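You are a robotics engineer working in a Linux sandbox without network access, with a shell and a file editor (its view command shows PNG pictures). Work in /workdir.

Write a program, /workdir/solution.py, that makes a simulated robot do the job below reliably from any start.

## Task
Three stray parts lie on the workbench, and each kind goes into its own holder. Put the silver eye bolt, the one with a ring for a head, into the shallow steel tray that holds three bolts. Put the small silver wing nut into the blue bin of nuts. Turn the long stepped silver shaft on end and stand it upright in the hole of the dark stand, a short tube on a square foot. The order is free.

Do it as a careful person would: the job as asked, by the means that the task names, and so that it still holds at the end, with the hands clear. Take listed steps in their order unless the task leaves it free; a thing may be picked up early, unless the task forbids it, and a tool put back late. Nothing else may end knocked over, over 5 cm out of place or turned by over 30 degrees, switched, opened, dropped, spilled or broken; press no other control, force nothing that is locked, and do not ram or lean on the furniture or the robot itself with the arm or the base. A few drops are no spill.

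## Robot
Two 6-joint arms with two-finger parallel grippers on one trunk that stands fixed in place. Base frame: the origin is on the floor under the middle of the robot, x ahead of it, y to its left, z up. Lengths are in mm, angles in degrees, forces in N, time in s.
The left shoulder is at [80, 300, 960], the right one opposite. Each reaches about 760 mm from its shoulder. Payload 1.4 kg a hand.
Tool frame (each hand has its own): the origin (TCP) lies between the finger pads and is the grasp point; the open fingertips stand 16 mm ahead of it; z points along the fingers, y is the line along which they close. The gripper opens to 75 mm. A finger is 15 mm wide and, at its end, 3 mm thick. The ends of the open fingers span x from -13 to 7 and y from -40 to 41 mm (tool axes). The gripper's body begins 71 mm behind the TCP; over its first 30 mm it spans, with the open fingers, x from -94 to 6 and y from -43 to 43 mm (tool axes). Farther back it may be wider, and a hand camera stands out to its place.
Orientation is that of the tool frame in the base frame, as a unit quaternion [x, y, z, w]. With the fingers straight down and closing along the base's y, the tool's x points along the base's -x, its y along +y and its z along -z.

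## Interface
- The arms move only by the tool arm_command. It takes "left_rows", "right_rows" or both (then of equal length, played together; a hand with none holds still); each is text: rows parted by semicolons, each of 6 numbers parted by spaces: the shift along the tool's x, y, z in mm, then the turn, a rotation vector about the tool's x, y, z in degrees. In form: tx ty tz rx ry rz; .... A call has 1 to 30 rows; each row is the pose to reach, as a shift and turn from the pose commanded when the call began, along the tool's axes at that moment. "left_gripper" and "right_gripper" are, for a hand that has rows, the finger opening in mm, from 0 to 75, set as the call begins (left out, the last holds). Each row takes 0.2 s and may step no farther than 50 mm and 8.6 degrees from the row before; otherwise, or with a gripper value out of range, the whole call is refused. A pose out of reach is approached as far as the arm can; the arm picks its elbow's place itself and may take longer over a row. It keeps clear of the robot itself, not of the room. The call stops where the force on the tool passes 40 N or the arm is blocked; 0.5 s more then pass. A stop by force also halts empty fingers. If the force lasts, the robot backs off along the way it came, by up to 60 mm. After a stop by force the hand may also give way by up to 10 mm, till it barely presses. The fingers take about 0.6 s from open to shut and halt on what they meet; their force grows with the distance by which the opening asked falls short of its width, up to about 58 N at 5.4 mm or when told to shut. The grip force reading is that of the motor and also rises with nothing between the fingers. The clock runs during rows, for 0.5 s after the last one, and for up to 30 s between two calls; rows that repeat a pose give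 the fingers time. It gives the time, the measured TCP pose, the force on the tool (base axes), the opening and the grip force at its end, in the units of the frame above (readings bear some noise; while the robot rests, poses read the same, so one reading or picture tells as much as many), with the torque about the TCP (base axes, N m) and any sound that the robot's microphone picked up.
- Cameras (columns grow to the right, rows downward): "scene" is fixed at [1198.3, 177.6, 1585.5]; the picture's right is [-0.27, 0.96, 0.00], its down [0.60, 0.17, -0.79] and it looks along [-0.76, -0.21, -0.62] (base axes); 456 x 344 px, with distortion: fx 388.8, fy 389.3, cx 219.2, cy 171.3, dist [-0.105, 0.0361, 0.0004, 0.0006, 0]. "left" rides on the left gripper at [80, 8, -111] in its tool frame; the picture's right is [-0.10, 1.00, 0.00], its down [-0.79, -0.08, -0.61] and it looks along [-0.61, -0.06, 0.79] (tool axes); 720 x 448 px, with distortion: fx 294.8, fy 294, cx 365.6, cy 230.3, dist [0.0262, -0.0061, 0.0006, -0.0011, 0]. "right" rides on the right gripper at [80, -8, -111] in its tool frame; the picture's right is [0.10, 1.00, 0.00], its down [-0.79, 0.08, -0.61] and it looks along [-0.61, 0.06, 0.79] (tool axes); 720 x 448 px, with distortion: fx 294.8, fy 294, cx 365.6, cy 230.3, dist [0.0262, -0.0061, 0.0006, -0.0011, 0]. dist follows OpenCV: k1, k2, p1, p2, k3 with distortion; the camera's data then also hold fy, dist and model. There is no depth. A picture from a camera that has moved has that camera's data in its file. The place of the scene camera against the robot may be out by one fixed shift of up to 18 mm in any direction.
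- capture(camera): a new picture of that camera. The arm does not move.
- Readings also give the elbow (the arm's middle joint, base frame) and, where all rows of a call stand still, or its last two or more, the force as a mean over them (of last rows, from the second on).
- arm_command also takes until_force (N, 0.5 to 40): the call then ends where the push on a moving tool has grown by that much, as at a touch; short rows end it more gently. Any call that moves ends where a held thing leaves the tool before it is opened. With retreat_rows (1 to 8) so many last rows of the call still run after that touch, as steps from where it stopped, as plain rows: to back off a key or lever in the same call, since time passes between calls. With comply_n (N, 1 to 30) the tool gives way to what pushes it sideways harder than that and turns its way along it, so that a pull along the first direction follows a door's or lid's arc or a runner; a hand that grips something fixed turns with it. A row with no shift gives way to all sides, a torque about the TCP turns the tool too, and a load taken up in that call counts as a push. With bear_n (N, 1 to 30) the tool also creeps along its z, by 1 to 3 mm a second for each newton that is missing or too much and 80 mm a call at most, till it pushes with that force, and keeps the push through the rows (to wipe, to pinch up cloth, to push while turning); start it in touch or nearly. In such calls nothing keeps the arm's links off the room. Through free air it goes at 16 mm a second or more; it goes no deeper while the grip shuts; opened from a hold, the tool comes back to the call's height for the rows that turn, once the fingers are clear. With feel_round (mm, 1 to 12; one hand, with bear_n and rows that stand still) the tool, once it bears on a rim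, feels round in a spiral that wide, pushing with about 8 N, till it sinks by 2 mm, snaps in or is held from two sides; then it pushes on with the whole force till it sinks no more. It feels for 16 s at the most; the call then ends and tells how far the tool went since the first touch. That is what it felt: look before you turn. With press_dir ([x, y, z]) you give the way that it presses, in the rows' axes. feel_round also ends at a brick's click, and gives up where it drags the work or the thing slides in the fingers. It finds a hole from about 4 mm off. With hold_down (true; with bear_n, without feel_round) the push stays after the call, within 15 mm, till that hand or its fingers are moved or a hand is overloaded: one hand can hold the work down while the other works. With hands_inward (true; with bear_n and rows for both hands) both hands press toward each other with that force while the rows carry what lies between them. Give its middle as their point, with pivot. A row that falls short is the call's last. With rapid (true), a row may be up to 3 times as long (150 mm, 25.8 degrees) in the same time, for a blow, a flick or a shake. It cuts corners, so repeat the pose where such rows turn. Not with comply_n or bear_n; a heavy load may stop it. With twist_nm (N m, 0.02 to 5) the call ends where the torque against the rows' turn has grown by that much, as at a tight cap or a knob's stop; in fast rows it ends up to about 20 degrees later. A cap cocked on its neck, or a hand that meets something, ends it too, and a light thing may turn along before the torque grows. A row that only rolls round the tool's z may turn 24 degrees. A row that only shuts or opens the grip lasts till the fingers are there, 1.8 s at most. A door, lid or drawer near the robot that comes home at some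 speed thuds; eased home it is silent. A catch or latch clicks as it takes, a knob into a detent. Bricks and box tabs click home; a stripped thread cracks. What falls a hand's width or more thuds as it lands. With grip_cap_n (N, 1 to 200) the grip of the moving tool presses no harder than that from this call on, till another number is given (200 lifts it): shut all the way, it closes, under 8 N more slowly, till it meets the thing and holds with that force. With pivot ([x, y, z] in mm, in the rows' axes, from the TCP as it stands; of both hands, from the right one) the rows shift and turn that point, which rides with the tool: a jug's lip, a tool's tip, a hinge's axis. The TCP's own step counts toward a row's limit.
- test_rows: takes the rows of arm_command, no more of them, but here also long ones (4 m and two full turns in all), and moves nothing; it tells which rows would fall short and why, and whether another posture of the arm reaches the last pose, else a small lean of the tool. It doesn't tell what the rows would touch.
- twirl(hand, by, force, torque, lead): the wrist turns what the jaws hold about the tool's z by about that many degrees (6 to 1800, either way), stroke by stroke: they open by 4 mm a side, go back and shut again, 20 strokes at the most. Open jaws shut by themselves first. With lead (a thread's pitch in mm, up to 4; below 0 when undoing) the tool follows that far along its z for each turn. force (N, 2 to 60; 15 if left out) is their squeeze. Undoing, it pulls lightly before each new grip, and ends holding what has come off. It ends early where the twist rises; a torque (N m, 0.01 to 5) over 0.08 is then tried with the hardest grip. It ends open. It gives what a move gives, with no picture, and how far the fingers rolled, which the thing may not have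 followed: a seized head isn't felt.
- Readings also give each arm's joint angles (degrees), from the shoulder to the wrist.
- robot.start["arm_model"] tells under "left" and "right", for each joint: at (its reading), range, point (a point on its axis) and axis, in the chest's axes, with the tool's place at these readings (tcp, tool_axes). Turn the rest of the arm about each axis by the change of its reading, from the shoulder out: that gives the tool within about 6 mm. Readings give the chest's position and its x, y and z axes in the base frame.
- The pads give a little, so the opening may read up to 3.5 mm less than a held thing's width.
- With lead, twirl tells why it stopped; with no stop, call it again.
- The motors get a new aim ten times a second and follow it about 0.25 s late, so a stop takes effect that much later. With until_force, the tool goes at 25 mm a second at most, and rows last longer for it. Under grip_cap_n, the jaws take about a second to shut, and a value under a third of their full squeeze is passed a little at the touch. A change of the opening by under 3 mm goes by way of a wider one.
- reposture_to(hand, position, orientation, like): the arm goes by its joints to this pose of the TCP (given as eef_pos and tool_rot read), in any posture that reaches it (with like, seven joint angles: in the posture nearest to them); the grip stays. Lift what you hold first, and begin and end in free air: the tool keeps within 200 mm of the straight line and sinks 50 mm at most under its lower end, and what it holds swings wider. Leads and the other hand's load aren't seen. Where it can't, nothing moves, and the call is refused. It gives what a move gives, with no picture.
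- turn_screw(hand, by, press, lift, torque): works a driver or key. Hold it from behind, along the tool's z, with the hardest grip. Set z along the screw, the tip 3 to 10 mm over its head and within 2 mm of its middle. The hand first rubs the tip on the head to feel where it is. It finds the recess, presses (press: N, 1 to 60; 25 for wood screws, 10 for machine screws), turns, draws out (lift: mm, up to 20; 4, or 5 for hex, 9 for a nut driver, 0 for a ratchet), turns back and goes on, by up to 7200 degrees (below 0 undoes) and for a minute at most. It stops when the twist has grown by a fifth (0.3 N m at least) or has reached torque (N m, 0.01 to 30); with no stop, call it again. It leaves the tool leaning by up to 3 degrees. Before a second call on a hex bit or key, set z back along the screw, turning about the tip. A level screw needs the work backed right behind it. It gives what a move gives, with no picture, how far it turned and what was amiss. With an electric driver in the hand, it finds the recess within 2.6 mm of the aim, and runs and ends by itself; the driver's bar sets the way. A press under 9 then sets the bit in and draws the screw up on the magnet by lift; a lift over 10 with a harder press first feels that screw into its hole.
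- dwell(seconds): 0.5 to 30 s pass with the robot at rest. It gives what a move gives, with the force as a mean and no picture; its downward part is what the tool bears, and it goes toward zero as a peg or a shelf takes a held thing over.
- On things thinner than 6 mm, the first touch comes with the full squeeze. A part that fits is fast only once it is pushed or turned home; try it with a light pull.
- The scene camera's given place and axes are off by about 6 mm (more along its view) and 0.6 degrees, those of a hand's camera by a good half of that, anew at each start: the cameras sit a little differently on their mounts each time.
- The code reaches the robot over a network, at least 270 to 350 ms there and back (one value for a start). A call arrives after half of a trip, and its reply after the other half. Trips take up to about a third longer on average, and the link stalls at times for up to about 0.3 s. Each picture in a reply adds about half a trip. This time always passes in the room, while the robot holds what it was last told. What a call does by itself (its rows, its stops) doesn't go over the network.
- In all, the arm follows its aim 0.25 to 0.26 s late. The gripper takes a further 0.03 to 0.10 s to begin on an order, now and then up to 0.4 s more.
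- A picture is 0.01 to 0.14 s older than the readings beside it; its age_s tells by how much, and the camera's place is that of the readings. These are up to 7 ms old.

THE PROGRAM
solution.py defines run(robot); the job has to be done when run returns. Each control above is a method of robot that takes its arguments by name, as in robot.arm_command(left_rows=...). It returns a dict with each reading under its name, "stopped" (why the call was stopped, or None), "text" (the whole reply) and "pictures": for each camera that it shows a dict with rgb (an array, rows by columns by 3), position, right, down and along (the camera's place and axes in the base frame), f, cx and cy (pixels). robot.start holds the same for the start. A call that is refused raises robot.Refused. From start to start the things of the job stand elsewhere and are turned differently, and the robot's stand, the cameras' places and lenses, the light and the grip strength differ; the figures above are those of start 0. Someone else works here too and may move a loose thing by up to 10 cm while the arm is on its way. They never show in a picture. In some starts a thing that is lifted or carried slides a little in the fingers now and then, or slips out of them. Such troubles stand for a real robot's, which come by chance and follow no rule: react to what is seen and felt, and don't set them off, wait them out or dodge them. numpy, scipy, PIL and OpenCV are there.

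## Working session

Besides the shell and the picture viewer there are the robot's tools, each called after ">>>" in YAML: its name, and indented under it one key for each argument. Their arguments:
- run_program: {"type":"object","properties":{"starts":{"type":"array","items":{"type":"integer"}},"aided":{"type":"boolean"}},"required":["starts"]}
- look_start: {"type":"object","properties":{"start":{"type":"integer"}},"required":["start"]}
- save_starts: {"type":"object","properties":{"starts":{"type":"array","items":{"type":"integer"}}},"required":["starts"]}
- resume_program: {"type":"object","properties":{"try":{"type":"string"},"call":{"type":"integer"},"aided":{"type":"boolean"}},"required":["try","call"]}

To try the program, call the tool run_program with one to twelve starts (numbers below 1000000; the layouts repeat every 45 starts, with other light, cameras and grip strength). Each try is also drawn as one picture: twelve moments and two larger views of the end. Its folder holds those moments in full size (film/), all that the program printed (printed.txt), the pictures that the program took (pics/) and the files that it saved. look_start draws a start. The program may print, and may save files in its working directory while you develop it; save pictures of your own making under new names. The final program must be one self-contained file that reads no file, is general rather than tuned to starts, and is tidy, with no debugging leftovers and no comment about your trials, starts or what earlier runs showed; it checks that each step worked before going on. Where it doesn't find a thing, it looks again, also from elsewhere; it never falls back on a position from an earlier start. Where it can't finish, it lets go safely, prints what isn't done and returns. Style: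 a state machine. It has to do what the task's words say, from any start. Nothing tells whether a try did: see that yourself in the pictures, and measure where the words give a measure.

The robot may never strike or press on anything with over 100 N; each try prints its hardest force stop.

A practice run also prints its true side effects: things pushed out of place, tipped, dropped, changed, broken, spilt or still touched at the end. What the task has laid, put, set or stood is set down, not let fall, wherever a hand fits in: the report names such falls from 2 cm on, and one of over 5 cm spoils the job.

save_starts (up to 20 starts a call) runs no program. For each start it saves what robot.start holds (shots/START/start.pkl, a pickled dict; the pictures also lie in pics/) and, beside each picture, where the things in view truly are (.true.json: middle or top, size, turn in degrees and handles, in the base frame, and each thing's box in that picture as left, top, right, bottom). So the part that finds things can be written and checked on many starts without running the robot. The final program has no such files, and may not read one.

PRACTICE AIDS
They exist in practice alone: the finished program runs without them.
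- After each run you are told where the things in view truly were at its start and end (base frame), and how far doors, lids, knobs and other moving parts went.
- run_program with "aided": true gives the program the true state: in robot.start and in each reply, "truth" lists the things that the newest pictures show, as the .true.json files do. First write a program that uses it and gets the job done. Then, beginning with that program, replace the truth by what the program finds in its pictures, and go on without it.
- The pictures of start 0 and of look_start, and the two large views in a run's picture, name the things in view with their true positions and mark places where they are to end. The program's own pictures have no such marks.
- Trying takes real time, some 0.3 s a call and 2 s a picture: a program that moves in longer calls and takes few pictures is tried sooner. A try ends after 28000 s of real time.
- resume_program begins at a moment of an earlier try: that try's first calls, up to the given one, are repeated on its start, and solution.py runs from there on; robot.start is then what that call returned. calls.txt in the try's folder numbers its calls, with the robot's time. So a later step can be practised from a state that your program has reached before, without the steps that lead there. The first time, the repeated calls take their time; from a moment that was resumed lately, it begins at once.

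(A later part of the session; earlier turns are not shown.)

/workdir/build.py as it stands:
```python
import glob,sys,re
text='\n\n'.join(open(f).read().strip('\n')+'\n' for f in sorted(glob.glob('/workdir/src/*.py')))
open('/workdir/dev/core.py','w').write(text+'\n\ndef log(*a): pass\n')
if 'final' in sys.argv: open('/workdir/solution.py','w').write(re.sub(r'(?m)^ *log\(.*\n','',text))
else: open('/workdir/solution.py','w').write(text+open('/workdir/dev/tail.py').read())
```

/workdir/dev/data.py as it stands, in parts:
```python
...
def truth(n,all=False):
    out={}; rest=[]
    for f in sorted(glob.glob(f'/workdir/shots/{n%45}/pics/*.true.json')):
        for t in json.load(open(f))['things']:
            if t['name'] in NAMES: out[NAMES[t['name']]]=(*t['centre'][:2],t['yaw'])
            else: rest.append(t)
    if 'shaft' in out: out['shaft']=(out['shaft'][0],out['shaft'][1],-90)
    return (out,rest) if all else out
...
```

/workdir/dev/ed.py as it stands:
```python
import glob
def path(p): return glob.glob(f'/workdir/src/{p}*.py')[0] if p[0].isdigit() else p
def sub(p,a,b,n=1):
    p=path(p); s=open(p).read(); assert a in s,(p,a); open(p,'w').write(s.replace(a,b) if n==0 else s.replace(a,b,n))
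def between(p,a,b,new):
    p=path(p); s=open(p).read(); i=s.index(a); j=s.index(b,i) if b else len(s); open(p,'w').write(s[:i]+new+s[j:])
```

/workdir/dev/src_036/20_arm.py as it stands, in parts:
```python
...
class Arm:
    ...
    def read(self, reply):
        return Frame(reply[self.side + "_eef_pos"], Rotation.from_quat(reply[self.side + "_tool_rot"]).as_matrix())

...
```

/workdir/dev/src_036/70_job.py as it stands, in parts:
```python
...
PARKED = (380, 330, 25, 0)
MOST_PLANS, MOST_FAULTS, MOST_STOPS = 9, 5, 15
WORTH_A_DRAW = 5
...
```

View /tmp/m.png

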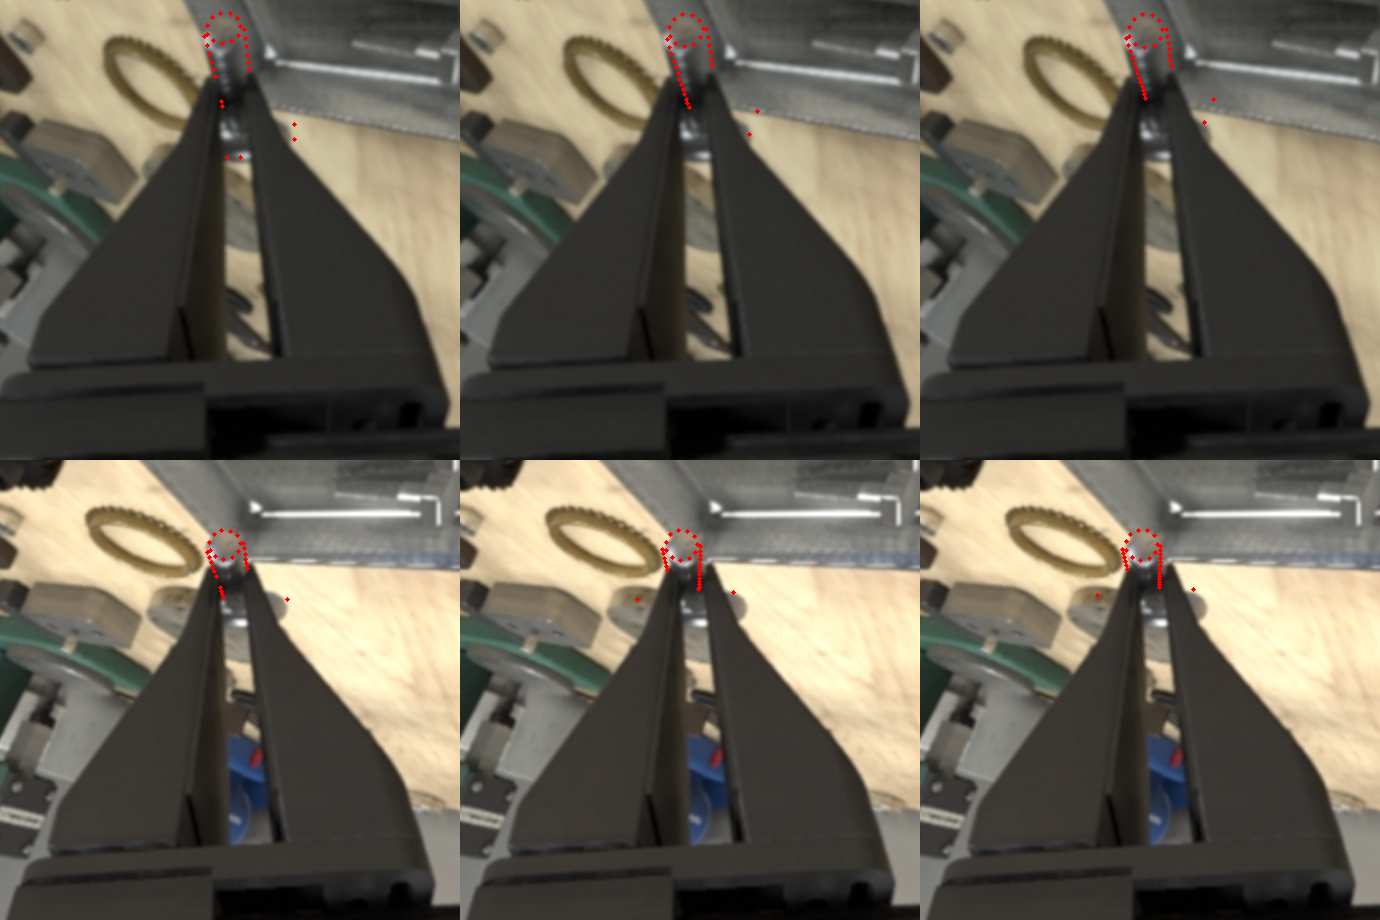

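```bash
cd /workdir && sed -n 1,75p src/50_plan.py; dev/py - <<'E'
import glob,re
for f in sorted(glob.glob('/workdir/runs/03[2-6]*/calls.log')):
    L=open(f).read().split('\n'); last=None
    for i,l in enumerate(L):
        if l.startswith('> direct'): last=l
        if l.startswith('> STATE lift eye bolt'):
            nxt=next((x for x in L[i+1:] if x.startswith('> STATE')),'')
            w=[x for x in L[:i] if x.startswith('> width')][-1]; t=[x for x in L[:i] if x.startswith('> touch')][-1]
            if 'set_aside' in nxt: continue
            if float(w.split()[-1])>20: continue
            nums=re.sub(r'\s+',' ',last.split('[')[1].split(']')[0]).split()
            print(f[14:27],last.split()[2][0],nums[:3],w[8:],re.sub(r'\s+',' ',t[8:]),'SLIP' if 'recover' in nxt else '')
E
```

```text
# ---------------------------------------------------------------- planning

@dataclass(eq=False)
class Pinch:
    """How a thing may be gripped across the x axis of a site on it, and which grips suit its job best.

    A choice of grip holds the place along that axis, heading, tilt, bank and how far the tool stays back.
    The fields give the opening before and the widths in the grip, the limits of the choice, and an extra cost
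    for a risky grip, which is also made lightly, lest it flick the thing away.
    """
    opening: float
    widths: tuple
    along: tuple
    bite: float
    askew: float
    bank: float = 0.0
    back: float = 0.0
    ideals: tuple = ((8, 0, 28, 0, 0), (8, 180, 28, 0, 0), (8, 0, 44, 0, 0), (8, 180, 44, 0, 0))
    site: Frame = Frame()
    risk: float = 0.0

    @property
    def ranges(self):
        return [self.along, (-90, 270), (-35, 50), (-self.bank, self.bank), (0, self.back)]

    @property
    def loose(self):
        return self.widths[1] + 6

    @property
    def force(self):
        return LIGHT_FORCE if self.risk else FULL_FORCE


PINCHES = {
    "eye bolt": Pinch(40, (4, 10), (5, 22), 12, 27),
    "wing nut": Pinch(44, (7, 16), (0, 0), 9, 32),
    "shaft": Pinch(46, (23, 38), (-8, 3), 1, 2, 10, 7, (
        (2, 180, -8, 0, 0), (2, 180, -8, -3, 0), (-2, 180, -3, -2, 4), (-8, 180, 6, -2, 7), (-8, 180, -1, -2, 7)))}
SHIFT_PINCHES = {
    "eye bolt": [PINCHES["eye bolt"], Pinch(24, (4, 10), (0, 30), 12, 15, 25, risk=3)]
    + [Pinch(50, (27, 36), (0, 0), 12, 8, site=Frame((-26.3, 0, 0), turn(2, yaw)), risk=2) for yaw in (-30, 0, 30)],
    "wing nut": [PINCHES["wing nut"], Pinch(24, (7, 16), (0, 0), 9, 12, 25, risk=3),
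                 Pinch(56, (30, 43), (0, 0), 9, 8, site=Frame(axes=turn(2, 90)), risk=3)],
    "shaft": [PINCHES["shaft"], Pinch(42, (21, 28), (58, 80), 2, 3, 15)],
    "bin": [Pinch(44, (1, 8), (-half, half), 6, 3, 3, site=Frame((x, y, 113), turn(2, yaw)))
            for x, y, yaw, half in ((0, 114, 0, 48), (72, 0, 90, 85), (-72, 0, 90, 85))]}
HOLDERS = {"eye bolt": "tray", "wing nut": "bin", "shaft": "stand"}
GRIP, REST = np.s_[..., :5], np.s_[..., 5:]
HOLE_BOTTOM, HOLE_DEPTH, HOLE_PLAY = 8.0, 40.0, 2.6
MOST_SLIDE, SAFE_LEAN, MOST_LEAN = 17.0, 9.0, 14.0
SOUND, HOPELESS = 8.0, 40.0
DRAW, DRAW_TURN = 33.0, 19.0
IN_PICTURE = (1.1, 0.7)


def attitude(heading, tilt, bank=0.0):
    """Axes of a tool that points down, tilted towards a heading and banked about it."""
    return turn(2, heading) @ turn(0, bank) @ turn(1, 180 - tilt)


def lowest_tip(tools, opening):
    tips = np.array([(x, side * (opening / 2 + 2), 16) for x in (-8, 5.5) for side in (1, -1)])
    return tools.place(tips)[..., 2].min(-1)


def raised(frames, heights):
    return frames.shifted(np.multiply.outer(heights, UP))


def shortfall(value, wanted, unit):
    return (np.maximum(wanted - value, 0) / unit) ** 2


def upright(stand, heading, height, lean=0.0):
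032_start100/ l ['22.4', '-35.6', '18.'] 6.20 2 -0.64 [-1. 1.2 -1.5 0.2 0.4 0. ] 
032_start101/ l ['24.7', '-35.8', '19.7'] 6.40 2 -0.71 [ 0.7 0.6 -1.3 0.1 -0. -0.1] 
032_start107/ l ['15.3', '-20.3', '40.3'] 6.50 2 0.01 [ 1. 2.2 -1.8 0.2 0.4 0.2] 
032_start152/ l ['9.1', '-13.6', '47.4'] 6.20 2 -0.27 [ 1.9 0.3 -1.7 0. 0.1 -0.2] 
032_start43/c l ['11.3', '8.1', '38.5'] 6.90 13 0.81 [ -3.7 1.2 -13.8 0.7 1.4 -0.2] 
032_start44/c l ['16.9', '168.9', '25.4'] 6.40 2 -1.51 [-0.7 -0.7 -0.4 0.2 0.4 -0.1] 
032_start71/c l ['17.3', '-9.2', '36.7'] 6.30 2 -0.64 [-0.1 -0.1 -1.4 0.2 0.3 0.1] 
032_start91/c l ['5.6', '15.5', '35.5'] 6.30 2 -0.13 [-0.9 -0.2 -1.9 0.2 0.3 0. ] 
032_start96/c l ['21.9', '181.7', '19.4'] 6.20 2 -0.73 [ 0.2 0.2 -1.3 0.3 0.5 0. ] SLIP
032_start96/c l ['20.1', '172.1', '18.5'] 6.50 2 0.57 [ 0.7 -0.3 -2.6 0.2 0.3 0. ] SLIP
032_start96/c l ['19.4', '154.8', '49.3'] 6.40 2 -0.56 [ 1.2 0.7 -1.4 -0. 0.1 -0.1] 
032_start97/c l ['12.8', '-5.7', '16.3'] 6.30 2 -0.04 [-0.3 -0. -2. 0. 0.3 0. ] 
032_start98/c l ['19.5', '-23.7', '32.9'] 6.00 7 -0.48 [-0.5 0.4 -6.5 0.1 0.4 -0.1] 
032_start99/c l ['9.1', '31.2', '45.9'] 6.30 2 -0.37 [-0.5 -0.1 -1.6 0.4 -0.1 0.1] SLIP
032_start99/c l ['6.5', '18.5', '47.9'] 6.40 2 0.16 [-1.7 0.6 -2.2 0.2 0.2 0.1] SLIP
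032_start99/c l ['14.1', '12.7', '37.8'] 6.20 7 -0.68 [-2. 2.4 -6.3 0.5 0.6 0.1] 
034_start102/ l ['21.1', '165.1', '12.6'] 6.40 2 0.69 [ 0.6 0.2 -2.7 0.1 -0. -0. ] 
034_start103/ l ['11.5', '0.6', '38.4'] 6.20 2 -0.38 [ 0.5 -0.3 -1.6 0.2 0.1 0.1] 
034_start104/ l ['12.5', '172.5', '20.8'] 6.30 2 -1.55 [-0.8 -0.1 -0.5 0.1 0. -0. ] 
034_start105/ l ['17.8', '39.3', '49.'] 6.50 2 -0.24 [ 0.8 -1.3 -1.7 0.3 0. 0.1] 
034_start106/ l ['11.3', '33.9', '47.4'] 6.60 13 -0.83 [ -0.5 0.3 -12.3 0.4 0.6 0.1] 
034_start108/ l ['3.6', '18.4', '48.5'] 6.00 13 -1.43 [ -0.9 0.9 -11.7 0.3 0.6 -0.2] 
034_start109/ l ['11.8', '14.1', '32.'] 6.40 2 0.20 [-1. -0.3 -2.2 0.3 0.2 -0.2] 
034_start110/ l ['23.5', '-34.6', '15.8'] 6.20 2 -1.13 [-0.7 0.4 -0.9 0.1 0.1 -0.1] 
034_start111/ l ['25.4', '-35.3', '18.4'] 6.30 2 -0.29 [ 0.1 0. -1.7 0.2 0.2 -0. ] 
034_start112/ l ['13.7', '10.1', '32.7'] 6.60 7 -1.55 [-0.6 0.1 -5.7 0.2 0.4 0.1] 
034_start43/c l ['5.', '9.5', '50.5'] 6.50 2 -0.97 [-0. 0.8 -1. 0.2 0.5 -0.1] 
034_start88/c l ['11.3', '-12.4', '38.4'] 6.40 2 -1.42 [ 0.7 -0.3 -0.5 0.2 0.2 -0.1] 
035_start113/ l ['20.6', '162.5', '39.9'] 6.50 13 -0.12 [ -1.8 0.8 -13.1 0.7 1. -0.3] 
035_start114/ l ['4.9', '20.6', '40.5'] 6.60 2 -1.08 [ 0.2 -0.2 -0.9 0.2 0.3 -0.2] 
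035_start115/ l ['7.8', '30.', '41.7'] 6.40 2 -0.65 [ 0.3 0.4 -1.3 0. 0.2 0. ] 
035_start116/ l ['5.7', '-16.9', '36.'] 6.30 2 -1.25 [-0.1 0.9 -0.8 0.1 0.3 0. ] 
035_start117/ l ['5.9', '-16.4', '40.8'] 6.30 2 0.66 [ 0.2 -0.2 -2.6 0.4 0.5 0.1] 
035_start118/ l ['23.3', '-35.', '18.5'] 6.40 2 0.28 [ 0.4 0.2 -2.2 0.2 0.5 0.1] 
035_start119/ l ['24.2', '-30.3', '30.'] 6.20 2 -0.93 [ 0.6 -1.1 -1.1 0.1 0.2 -0.1] 
035_start120/ l ['4.7', '-10.5', '31.6'] 6.40 19 -1.44 [ -3.3 1. -17.4 0.6 1. 0.1] 
035_start121/ l ['17.2', '10.3', '19.2'] 6.20 2 1.31 [-0.1 -0.3 -3.3 -0.1 0.1 -0.1] 
035_start123/ l ['13.', '190.6', '21.6'] 6.50 2 -0.81 [-0.3 -0. -1.2 0.3 0.3 0.3] SLIP
035_start123/ l ['18.', '187.', '35.4'] 6.50 2 -1.04 [-0.2 0.1 -1. 0.4 0.3 0.2] 
035_start124/ l ['20.5', '194.3', '34.5'] 6.40 2 -0.53 [ 1.7 -0.5 -1.5 -0. -0.1 0.1] 
035_start125/ l ['24.3', '-34.2', '14.2'] 6.50 7 1.35 [-2.2 1.7 -8.4 0.4 0.8 0.1] 
036_start113/ l ['20.5', '166.', '42.'] 6.20 2 1.22 [ 2.9 -1. -3.1 0. -0.1 0.3] SLIP
036_start113/ l ['13.', '175.8', '36.8'] 6.40 2 -1.29 [-0.3 2. -0.8 0. 0.3 -0. ] 
036_start113/ l ['13.', '166.6', '36.7'] 6.60 2 -0.97 [ 0.4 -0.7 -1.1 0.2 0.4 -0.1] 
036_start126/ l ['11.5', '18.6', '33.1'] 6.30 2 1.43 [-2. -0.3 -3.5 0.5 0.7 0.2] SLIP
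036_start126/ l ['6.1', '9.', '29.6'] 6.60 2 -1.30 [ 0.8 -1.1 -0.7 0.2 -0.1 0.1] 
036_start127/ l ['17.8', '164.9', '41.4'] 6.40 7 -0.67 [-1.4 1.8 -6.5 0.6 0.6 0.1] 
036_start127/ l ['19.7', '166.9', '34.5'] 6.40 2 -0.25 [ 0.6 0.7 -1.8 0.2 0.5 -0. ] 
036_start128/ l ['24.3', '-35.3', '20.3'] 6.50 2 0.11 [ 0.2 0.2 -2.1 0.2 0.6 -0.1] 
036_start129/ l ['21.4', '26.3', '38.1'] 6.40 2 -0.51 [ 0.4 -0.3 -1.5 0.2 0.3 -0.1] SLIP
036_start129/ l ['10.', '7.7', '31.6'] 6.00 2 1.38 [-0.7 -0.2 -3.4 0.1 0.5 0.2] 
036_start130/ l ['11.1', '2.3', '37.7'] 6.50 13 -0.39 [ -1.3 3.1 -12.9 0.6 0.7 0. ] 
036_start131/ l ['23.8', '-33.8', '13.9'] 6.40 2 -0.83 [-0.2 -0.3 -1.2 0. 0.3 -0.1] 
036_start132/ l ['3.9', '10.2', '24.2'] 6.40 2 -0.55 [ 0.3 0.1 -1.4 0. 0.2 0.1] 
036_start133/ l ['20.2', '-10.4', '37.3'] 6.50 2 -0.77 [-0.7 0.4 -1.2 0.2 0. 0. ] 
036_start134/ l ['11.', '163.8', '30.2'] 6.30 7 -0.61 [-2.5 0.2 -6.3 0.3 0.9 -0.1] 
036_start135/ l ['16.8', '20.6', '37.7'] 6.40 2 -0.11 [ 2.2 0.5 -1.8 0. 0.1 0.1] 
036_start136/ l ['16.9', '31.2', '37.8'] 6.50 2 0.32 [-1.8 -1.1 -2.4 0.1 0.3 -0. ] 
```

```bash
cd /workdir; ls -d runs/*start77 runs/*start32 runs/*start122 2>/dev/null; dev/py - <<'E'
from data import *
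rows=[]
for n in range(45):
    try: t=truth(n); s=t['stand']; T=t['tray']
    except Exception as e: print(n,'?',e); continue
    rows.append((round(float(np.hypot(s[0]-80,s[1]-300))),round(float(np.hypot(s[0]-80,s[1]+300))),n,tuple(round(x) for x in s),tuple(round(x) for x in T[:2])))
for r in sorted(rows)[-8:]: print(r)
E
sed -n 75,400p src/50_plan.py
```

```text
runs/014_start32
runs/015_start32
runs/016_start32
runs/017_start32
runs/018_start32
40 ? 'stand'
41 ? 'stand'
42 ? 'stand'
43 ? 'stand'
44 ? 'stand'
(729, 807, 31, (781, 99, -83), (620, 250))
(737, 787, 17, (778, 63, -92), (620, 250))
(740, 764, 14, (769, 29, -58), (620, 200))
(740, 846, 28, (802, 140, 78), (620, 250))
(742, 800, 21, (787, 75, -86), (620, 200))
(744, 803, 11, (790, 76, 165), (620, 200))
(755, 733, 19, (760, -27, 167), (620, 250))
(756, 811, 32, (801, 71, -157), (620, 200))
def upright(stand, heading, height, lean=0.0):
    """Poses of the shaft with its round end at a height over the bottom of the stand's hole, leant to the heading."""
    hole = Frame(stand.pose.origin, turn(2, heading) @ turn(1, 90 + lean))
    return raised(hole, HOLE_BOTTOM + height) @ SHAFT_FOOT.inverse()


def seating(choice):
    """Heading, way left to slide and lean of the shaft as it is let go; the more it leans, the less deep it gets."""
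    lean = np.clip(choice[..., 2], 0, MOST_LEAN)
    rest = np.maximum(np.clip(choice[..., 1], 0, MOST_SLIDE), HOLE_DEPTH - HOLE_PLAY / np.radians(lean + 0.01))
    return choice[..., 0], rest, lean


def grip_poses(thing, pinch, choice):
    """Tool poses for choices of grip, the thing as it then lies in the tool, and the cost of each."""
    along, heading, tilt, bank, back = np.moveaxis(choice, -1, 0)
    along, back = np.clip(along, *pinch.along), np.clip(back, 0, pinch.back)
    bank = np.clip(bank, -pinch.bank, pinch.bank)
    straight = np.round(heading / 180) * 180
    middle = np.stack(np.broadcast_arrays(along, *thing.shape.centre[1:]), -1)
    behind = Frame(np.multiply.outer(-pinch.bite - back, UP))
    tools = [thing.pose @ pinch.site @ Frame(middle, attitude(angle, tilt, bank)) @ behind
             for angle in (heading, straight)]
    rise = np.maximum(thing.pose.origin[..., 2] - lowest_tip(tools[0], pinch.opening), 0)
    cost = ((heading - straight) / pinch.askew) ** 4 + (tilt / 42) ** 4
    cost += (rise / 4) ** 2 + (bank / 15) ** 2 + (back / 8) ** 2 + pinch.risk
    return raised(tools[0], rise), Thing(thing.shape, raised(tools[1], rise).inverse() @ thing.pose), cost


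class Planner:
    """Rates and chooses the poses and paths of one arm among the things and the other arm.

    Paths and viewpoints also keep above a floor: the bench, or the top of things whose place is not known.
    """

    def __init__(self, arm, things, other_arm, bench, floor):
        self.arm, self.other_arm, self.bench, self.floor = arm, other_arm, bench, floor
        self.obstacles = [Thing(replace(thing.shape, solids=thing.shape.solids[1:]), thing.pose)
                          if thing.shape in CONTENTS else thing for thing in things]
        self.random = np.random.default_rng(0)

    def gaps(self, middles, radii):
        """Distances of balls from the nearest thing, as far as they are small."""
        low = middles[..., 2] - radii < BENCH + 240
        points = middles[low]
        nearest = np.full(len(points), 80.0)
        for thing in self.obstacles:
            near = np.flatnonzero(abs(points[:, 0] - thing.pose.origin[0]) < thing.shape.reach + 45)
            near = near[abs(points[near, 1] - thing.pose.origin[1]) < thing.shape.reach + 45]
            nearest[near] = np.minimum(nearest[near], thing.distance(points[near]))
        gaps = np.full(low.shape, 80.0)
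        gaps[low] = nearest
        return gaps - radii

    def strain(self, tools):
        return shortfall(self.arm.slack(tools), 7, 2.2)

    def cost(self, tools, opening, loads=()):
        """Cost of working poses, with loads given as balls, for nearness to things and to the joints' limits."""
        cost = self.strain(tools)
        fair = cost < 12
        middles, radii = self.arm.balls(tools[fair], opening)
        gaps = [np.minimum(self.gaps(middles, radii), middles[..., 2] - BENCH - radii + 14 * (radii < 5))]
        gaps = np.concatenate(gaps + [self.gaps(places[fair], sizes) for places, sizes in loads], -1)
        crowding = shortfall(gaps, 11, 4) + 3 * np.maximum(3 - gaps, 0)
        cost[fair] += np.minimum((crowding ** 3).sum(-1) ** (1 / 3), 100)
        return cost + 100 * ~fair

    def clearances(self, tools, opening, held=None):
        """Least distances of the arm and its load from the things, from the floor and from the other arm."""
        middles, radii = self.arm.balls(tools, opening, held)
        floor = np.where(middles[..., 0] + radii > AREA[0], self.floor, BENCH)
        stout, (others, sizes) = (radii > 10) | (radii < 2), self.other_arm
        between = [(length(middles[..., stout, :] - other) - radii[stout]).min(-1) - size - 15
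                   for other, size in zip(others, sizes) if not 2 <= size <= 10]
        over_floor = middles[..., 2] - floor - radii
        return np.array([self.gaps(middles, radii).min(-1), over_floor.min(-1), np.min(between, 0)])

    def scatter(self, ranges, count):
        low, high = np.array(ranges, float).T
        return self.random.uniform(low, high, (count, len(low))), (high - low) / 9

    def taking(self, part, pinch, choice):
        tools, held, cost = grip_poses(part, pinch, choice)
        tips = Arm.HAND[Arm.HAND[:, 3] < 3]
        *closing, (places, radii) = [(tools.place(tips[:, :3] + np.outer(tips[:, 4], (0, width, 0))), tips[:, 3])
                                     for width in np.linspace(pinch.widths[0], pinch.opening, 4)]
        cost += shortfall((part.distance(places) - radii).min(-1), 7, 1.5)
        return tools, held, cost + self.cost(tools, pinch.opening, closing)

    def laying(self, held, box, choice):
        """Tool poses that lay a held part into a box, for choices of x, y, heading, tilt, bank and fall."""
        shape, opening = held.shape, PINCHES[held.shape.name].loose
        x, y = np.clip(choice[:, :2], 15 - box.shape.floor[:2], box.shape.floor[:2] - 15).T
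        heading, tilt, bank, fall = choice[:, 2:].T
        floor = box.pose.origin[2] + box.shape.floor[2]
        tools = Frame(box.pose.place(np.c_[x, y, x * 0]), attitude(heading, tilt, bank))
        tools = tools.shifted(tools.origin - held.at(tools).centre)
        middles, radii = held.at(tools).balls
        lowest = np.minimum(lowest_tip(tools, opening) + 2, (middles[..., 2] - radii).min(-1))
        tools = raised(tools, floor + np.maximum(fall, 0) - lowest)
        part = held.at(tools)
        drop = part.centre[:, 2] - floor - shape.centre[2]
        flat = Frame(part.centre - np.outer(drop, UP), turn(2, part.pose.yaw)) @ Frame(-np.array(shape.centre))
        cost = shortfall(-drop, 0, 14) + (bank / 45) ** 2
        return tools, cost + self.cost(tools, opening, [part.balls, Thing(shape, flat).balls])

    def standing(self, held, stand, choice):
        """Tool poses that stand the held shaft in its hole, for choices of seating."""
        heading, rest, lean = seating(choice)
        tools = upright(stand, heading, rest, lean) @ held.pose.inverse()
        hover = raised(tools, HOLE_DEPTH + 10 - rest)
        cost = rest / 8 + lean / 3 + (lean / 5) ** 2 + shortfall(SAFE_LEAN, lean, 2.2)
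        cost += (self.arm.joints(tools)[:, 4] / 60) ** 2
        return tools, cost + self.cost(tools, PINCHES["shaft"].opening) + self.strain(hover)

    def placing(self, held, holder, choice):
        """Tool poses that put a held part into its holder, and their cost."""
        return (self.standing if holder.shape is STAND else self.laying)(held, holder, choice)

    def place_choices(self, holder):
        if holder.shape is STAND:
            return self.scatter([(0, 360), (-10, MOST_SLIDE), (-SAFE_LEAN, MOST_LEAN + 1)], 6000)
        x, y = holder.shape.floor[:2] - 15
        return self.scatter([(-x, x), (-y, y), (-130, 130), (-25, 60), (-40, 40), (-20, 40)], 15000)

    def place(self, held, holder, near=None):
        """The best choice for putting a held part into its holder, anywhere or near a given one, and its cost."""
        tries, spread = self.place_choices(holder)
        if near is not None:
            tries, spread = near + self.random.standard_normal((300, len(near))) * spread / 6, spread / 4
        return evolve(lambda choice: self.placing(held, holder, choice)[1], tries, spread, 9, 20, 20)

    def grips(self, thing, pinch):
        """A hundred promising choices of grip, the best first, their spread and their least cost."""
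        def cost(choice):
            return self.taking(thing, pinch, choice)[2]

        tries, spread = self.scatter(pinch.ranges, 4000)
        tries[:, 1] = np.round(tries[:, 1] / 180) * 180 + self.random.normal(0, pinch.askew, len(tries))
        spread[1] = pinch.askew / 2
        tries = tries[np.argsort(cost(tries))[:90]]
        best, least = evolve(cost, tries, spread, 5, 8)
        return np.vstack([np.tile(best, (10, 1)), tries]), spread, least

    def ideals(self, part, holder):
        """The ideal grips on a part, each with the cost of putting the part so held into its holder."""
        pinch = PINCHES[part.shape.name]
        grips = np.array(pinch.ideals, float)
        return [(grip, self.place(grip_poses(part, pinch, grip)[1], holder)[1]) for grip in grips]

    def job(self, part, holder):
        """The best choices of grip and of place for bringing a part to its holder, and their cost."""
        pinch = PINCHES[part.shape.name]

        def whole(choice):
            held, cost = self.taking(part, pinch, choice[GRIP])[1:]
            torque = part.shape.weight * (choice[:, 0] - part.shape.centre[0])
            return cost + (torque / 60) ** 2 + self.placing(held, holder, choice[REST])[1]

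        grips, grip_spread, least = self.grips(part, pinch)
        if least > HOPELESS:
            return None, np.inf
        places, spread = self.place_choices(holder)
        which = np.arange(len(places)) % len(grips)
        held, costs = self.taking(part, pinch, grips)[1:]
        costs = costs[which] + self.placing(Thing(part.shape, held.pose[which]), holder, places)[1]
        tries = np.c_[grips[which], places][np.argsort(costs)[:40]]
        return evolve(whole, tries, np.r_[grip_spread, spread], 11, 30, 20)

    def pinches(self, part):
        """The two best ways of gripping a part in order to shift it."""
        return sorted(SHIFT_PINCHES[part.shape.name], key=lambda pinch: self.grips(part, pinch)[2])[:2]

    def shift(self, part, pinch, taker, ideals):
        """The best choices of grip and of x, y and yaw for moving a part to where the taker grips it well."""
        dragged, final = part.shape is SHAFT, PINCHES[part.shape.name]
        least_rest = min(rest for grip, rest in ideals)
        ideals = [(grip, rest - least_rest) for grip, rest in ideals if rest < least_rest + 4]

        def whole(choice):
            held, cost = self.taking(part, pinch, choice[GRIP])[1:]
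            there = Thing(part.shape, slide(part.pose, choice[REST]))
            cost += self.cost(there.pose @ held.pose.inverse(), pinch.opening, [there.balls])
            cost += np.min([taker.taking(there, final, np.tile(grip, (len(choice), 1)))[2] + rest
                            for grip, rest in ideals], 0)
            margin = self.bench.margin(there.balls[0]).min(-1)
            cost += shortfall(margin, 25 if dragged else 35, 8) + shortfall(margin, 14, 0.5)
            for share in (0.25, 0.5, 0.75) if dragged else ():
                passing = Thing(part.shape, slide(part.pose, choice[REST] * share))
                cost += shortfall(self.gaps(*passing.balls).min(-1), 0, 1)
            return cost + length(choice[REST] * (1, 1, 2)) / (40 if dragged else 200)

        grips, grip_spread, least = self.grips(part, pinch)
        if least > HOPELESS:
            return None, np.inf
        most = np.array((90, 120, 50) if dragged else (150, 220, 90))
        moves, spread = self.scatter(np.c_[-most, most], 2000)
        moves *= self.random.uniform(0.2, 1, (len(moves), 1))
        tries = np.c_[grips[np.arange(len(moves)) % len(grips)], moves]
        return evolve(whole, tries, np.r_[grip_spread, spread], 9, 15, 20)

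    def draws(self, box):
        """Small moves of a box by x, y and yaw, each with a cost for its turn and for the room that it takes."""
        def room(move):
            poses = slide(box.pose, np.outer((0.5, 1), move))
            gaps = [Thing(box.shape, poses).distance(thing.balls[0]) - thing.balls[1]
                    for thing in self.obstacles if thing.shape is not HEX_NUT]
            return min(np.hstack(gaps).min(), self.bench.margin(Thing(box.shape, poses).balls[0]).min() + 10)

        toward = (self.arm.base - box.centre) * (1, 1, 0)
        moves = [turn(2, bearing) @ toward * DRAW / length(toward) + yaw * UP
                 for bearing, yaw in product(range(0, 360, 60), (-DRAW_TURN, 0, DRAW_TURN))]
        wanted = min(room(np.zeros(3)), 8)
        return [(move, shortfall(room(move), wanted, 2) + abs(move[2]) / 20) for move in moves]

    def draw(self, box, pinch, move):
        """The best choice of grip for sliding a box by x, y and yaw, and its cost."""
        there = Thing(box.shape, slide(box.pose, move))

        def whole(choice):
            tools, held, cost = self.taking(box, pinch, choice)
            middles, radii = self.arm.balls(tools, pinch.opening)
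            cost += shortfall((box.distance(middles) - radii).min(-1), 10, 3)
            return cost + self.cost(there.pose @ held.pose.inverse(), pinch.opening)

        choice, cost = evolve(whole, *self.grips(box, pinch)[:2], 8)
        return np.r_[choice, move], cost

    def way_out(self, tool, opening, held, height):
        """Tool poses from a working pose up by a height, along the roomiest of several ways.

        A load is kept from the bench's edge, the farther the higher it is, in case it slips.
        """
        back, lean, inward = table((0, 0.4, 0.8), (0, 0.06, 0.12, 0.2), (0, 0.5, 1) if held else (0,))
        steps = np.linspace(0, height, 9)[:, None, None]
        outward = (tool.origin - self.arm.base) * (1, 1, 0)
        backward = tool.axes[:, 2] * (1, 1, 0) / min(tool.axes[2, 2], -0.5)
        way = UP + np.outer(back, backward) + np.outer(inward, (1, 0, 0))
        swing = steps * np.outer(lean, np.cross(outward / length(outward), UP))
        tools = Frame(tool.origin + steps * way, spin(swing.reshape(-1, 3)).reshape(9, -1, 3, 3) @ tool.axes)
        cost = self.cost(tools, opening, [held.at(tools).balls] if held else [])
        if held and not held.shape.weight:
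            cost += shortfall(held.at(tools).centre[..., 0] - self.bench.edge, 25 + steps[..., 0], 25)
        return tools[:, np.argmin(cost.mean(0) + lean + 0.2 * abs(back - 0.4) + 0.4 * inward)]

    def route(self, start, end, opening, held):
        """Corners of a path between two joint vectors, and whether it is clear.

        It is lifted at the shoulder as far as is needed, and takes other detours where that is not enough.
        """
        def corners(detours):
            path = np.tile([start, start, end, end], (len(detours), 1, 1))
            low = np.minimum(self.arm.limits[:, 0] + 5, path[:, 1:3])
            high = np.maximum(self.arm.limits[:, 1] - 5, path[:, 1:3])
            path[:, 1:3] = np.clip(path[:, 1:3] + detours.reshape(-1, 2, 6), low, high)
            return path

        def survey(detours):
            path = corners(detours)
            legs = travel_between(path[:, :-1], path[:, 1:]) + 1e-6
            run = np.linspace(0, legs.sum(-1), 33)[..., None] - legs.cumsum(-1) + legs
            q = start + (np.clip(run / legs, 0, 1)[..., None] * np.diff(path, axis=1)).sum(-2)
            return self.clearances(self.arm.true_tool(q), opening, held), legs.sum(-1)

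        def cost(detours):
            gaps, way = survey(detours)
            return (shortfall(gaps, 35, 8) + shortfall(gaps, 15, 1)).sum(0).mean(0) * (1 + way / 200) + way / 300

        def is_clear(detour, wanted):
            gaps = survey(detour[None])[0][..., 0]
            log("route", detour, gaps.min(1), gaps[:, 0], gaps[:, -1])
            return all(gaps.min(1) > np.minimum(gaps[:, [0, -1]].min(1) - 3, wanted))

        tries = np.zeros((36, 12))
        tries[:, 1], tries[:, 7] = table(*[(0, -4, -9, -15, -22, -30)] * 2)
        detour = tries[cost(tries).argmin()]
        if not is_clear(detour, 20):
            spread = np.tile((12, 10, 15, 25, 20, 35), 2)
            tries = np.vstack([tries, detour + self.random.standard_normal((150, 12)) * spread])
            detour = evolve(cost, tries, spread / 2, 5, 6, 15)[0]
        return corners(detour[None])[0, 1:], is_clear(detour, 6)

    def viewpoint(self, start, points, distance, slope, earlier):
        """A tool pose near a start from which the camera sees some points, and its cost.

        The view is about that far and steep, and unlike the earlier ones.
        """
        middle = points.mean(0)

        def cameras(choice):
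            bearing, steep, far, roll, up, side = choice.T
            sight = turn(2, bearing) @ turn(1, 90 + steep)
            aside = turn(2, roll) @ turn(0, -np.clip(up, 12, 26)) @ turn(1, np.clip(side, -25, 25))
            return Frame(middle - sight[..., 2] * far[:, None], sight @ aside)

        def cost(choice):
            camera = cameras(choice)
            tools = camera @ self.arm.seat().inverse()
            cost = self.strain(tools) + ((choice[:, 1] - slope) / 25) ** 2 + ((choice[:, 2] - distance) / 80) ** 2
            cost += travel_between(start, self.arm.joints(tools)) / 500
            sight = (camera.origin - middle) / abs(choice[:, 2:3])
            for view in earlier:
                before = view.camera.origin - middle
                cost += 5 * np.exp(4 * (sight @ before / length(before) - 1))
            fair = np.argsort(cost)[:400]
            eyes = camera.origin[fair, None]
            rays = (points - eyes) @ camera.axes[fair]
            hidden = [thing.hides(points + 0 * eyes, eyes) & (thing.distance(points) > 1) for thing in self.obstacles]
            hidden = np.any([*hidden, (abs(rays[..., :2]) > rays[..., 2:] * IN_PICTURE).any(-1)], 0).mean(-1)
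            others, sizes = self.other_arm
            beside = length(np.cross(others - middle, sight[fair, None])) - sizes
            hidden += np.any((beside < 10) & (sight[fair] @ (others - middle).T > 45), -1)
            cost[fair] += 15 * hidden + shortfall(self.clearances(tools[fair], OPEN).min(0), 35, 6) - 1000
            return cost + 1000

        ranges = [(-130, 130), (10, 88), (distance - 50, distance + 150), (-180, 180), (12, 26), (-25, 25)]
        tries, spread = self.scatter(ranges, 8000)
        choice, least = evolve(cost, tries, spread / 2, 4, 8, 20)
        return cameras(choice[None])[0] @ self.arm.seat().inverse(), least
```

```bash
cd /workdir && dev/py - <<'E'
from ed import *
sub('70','MOST_PLANS, MOST_FAULTS, MOST_STOPS = 9, 5, 15','MOST_PLANS, MOST_FAULTS, MOST_STOPS = 12, 5, 15')
E
python build.py; df -h /workdir | tail -1
```

```text
/dev/vda        252G   26G   56G  32% /
```

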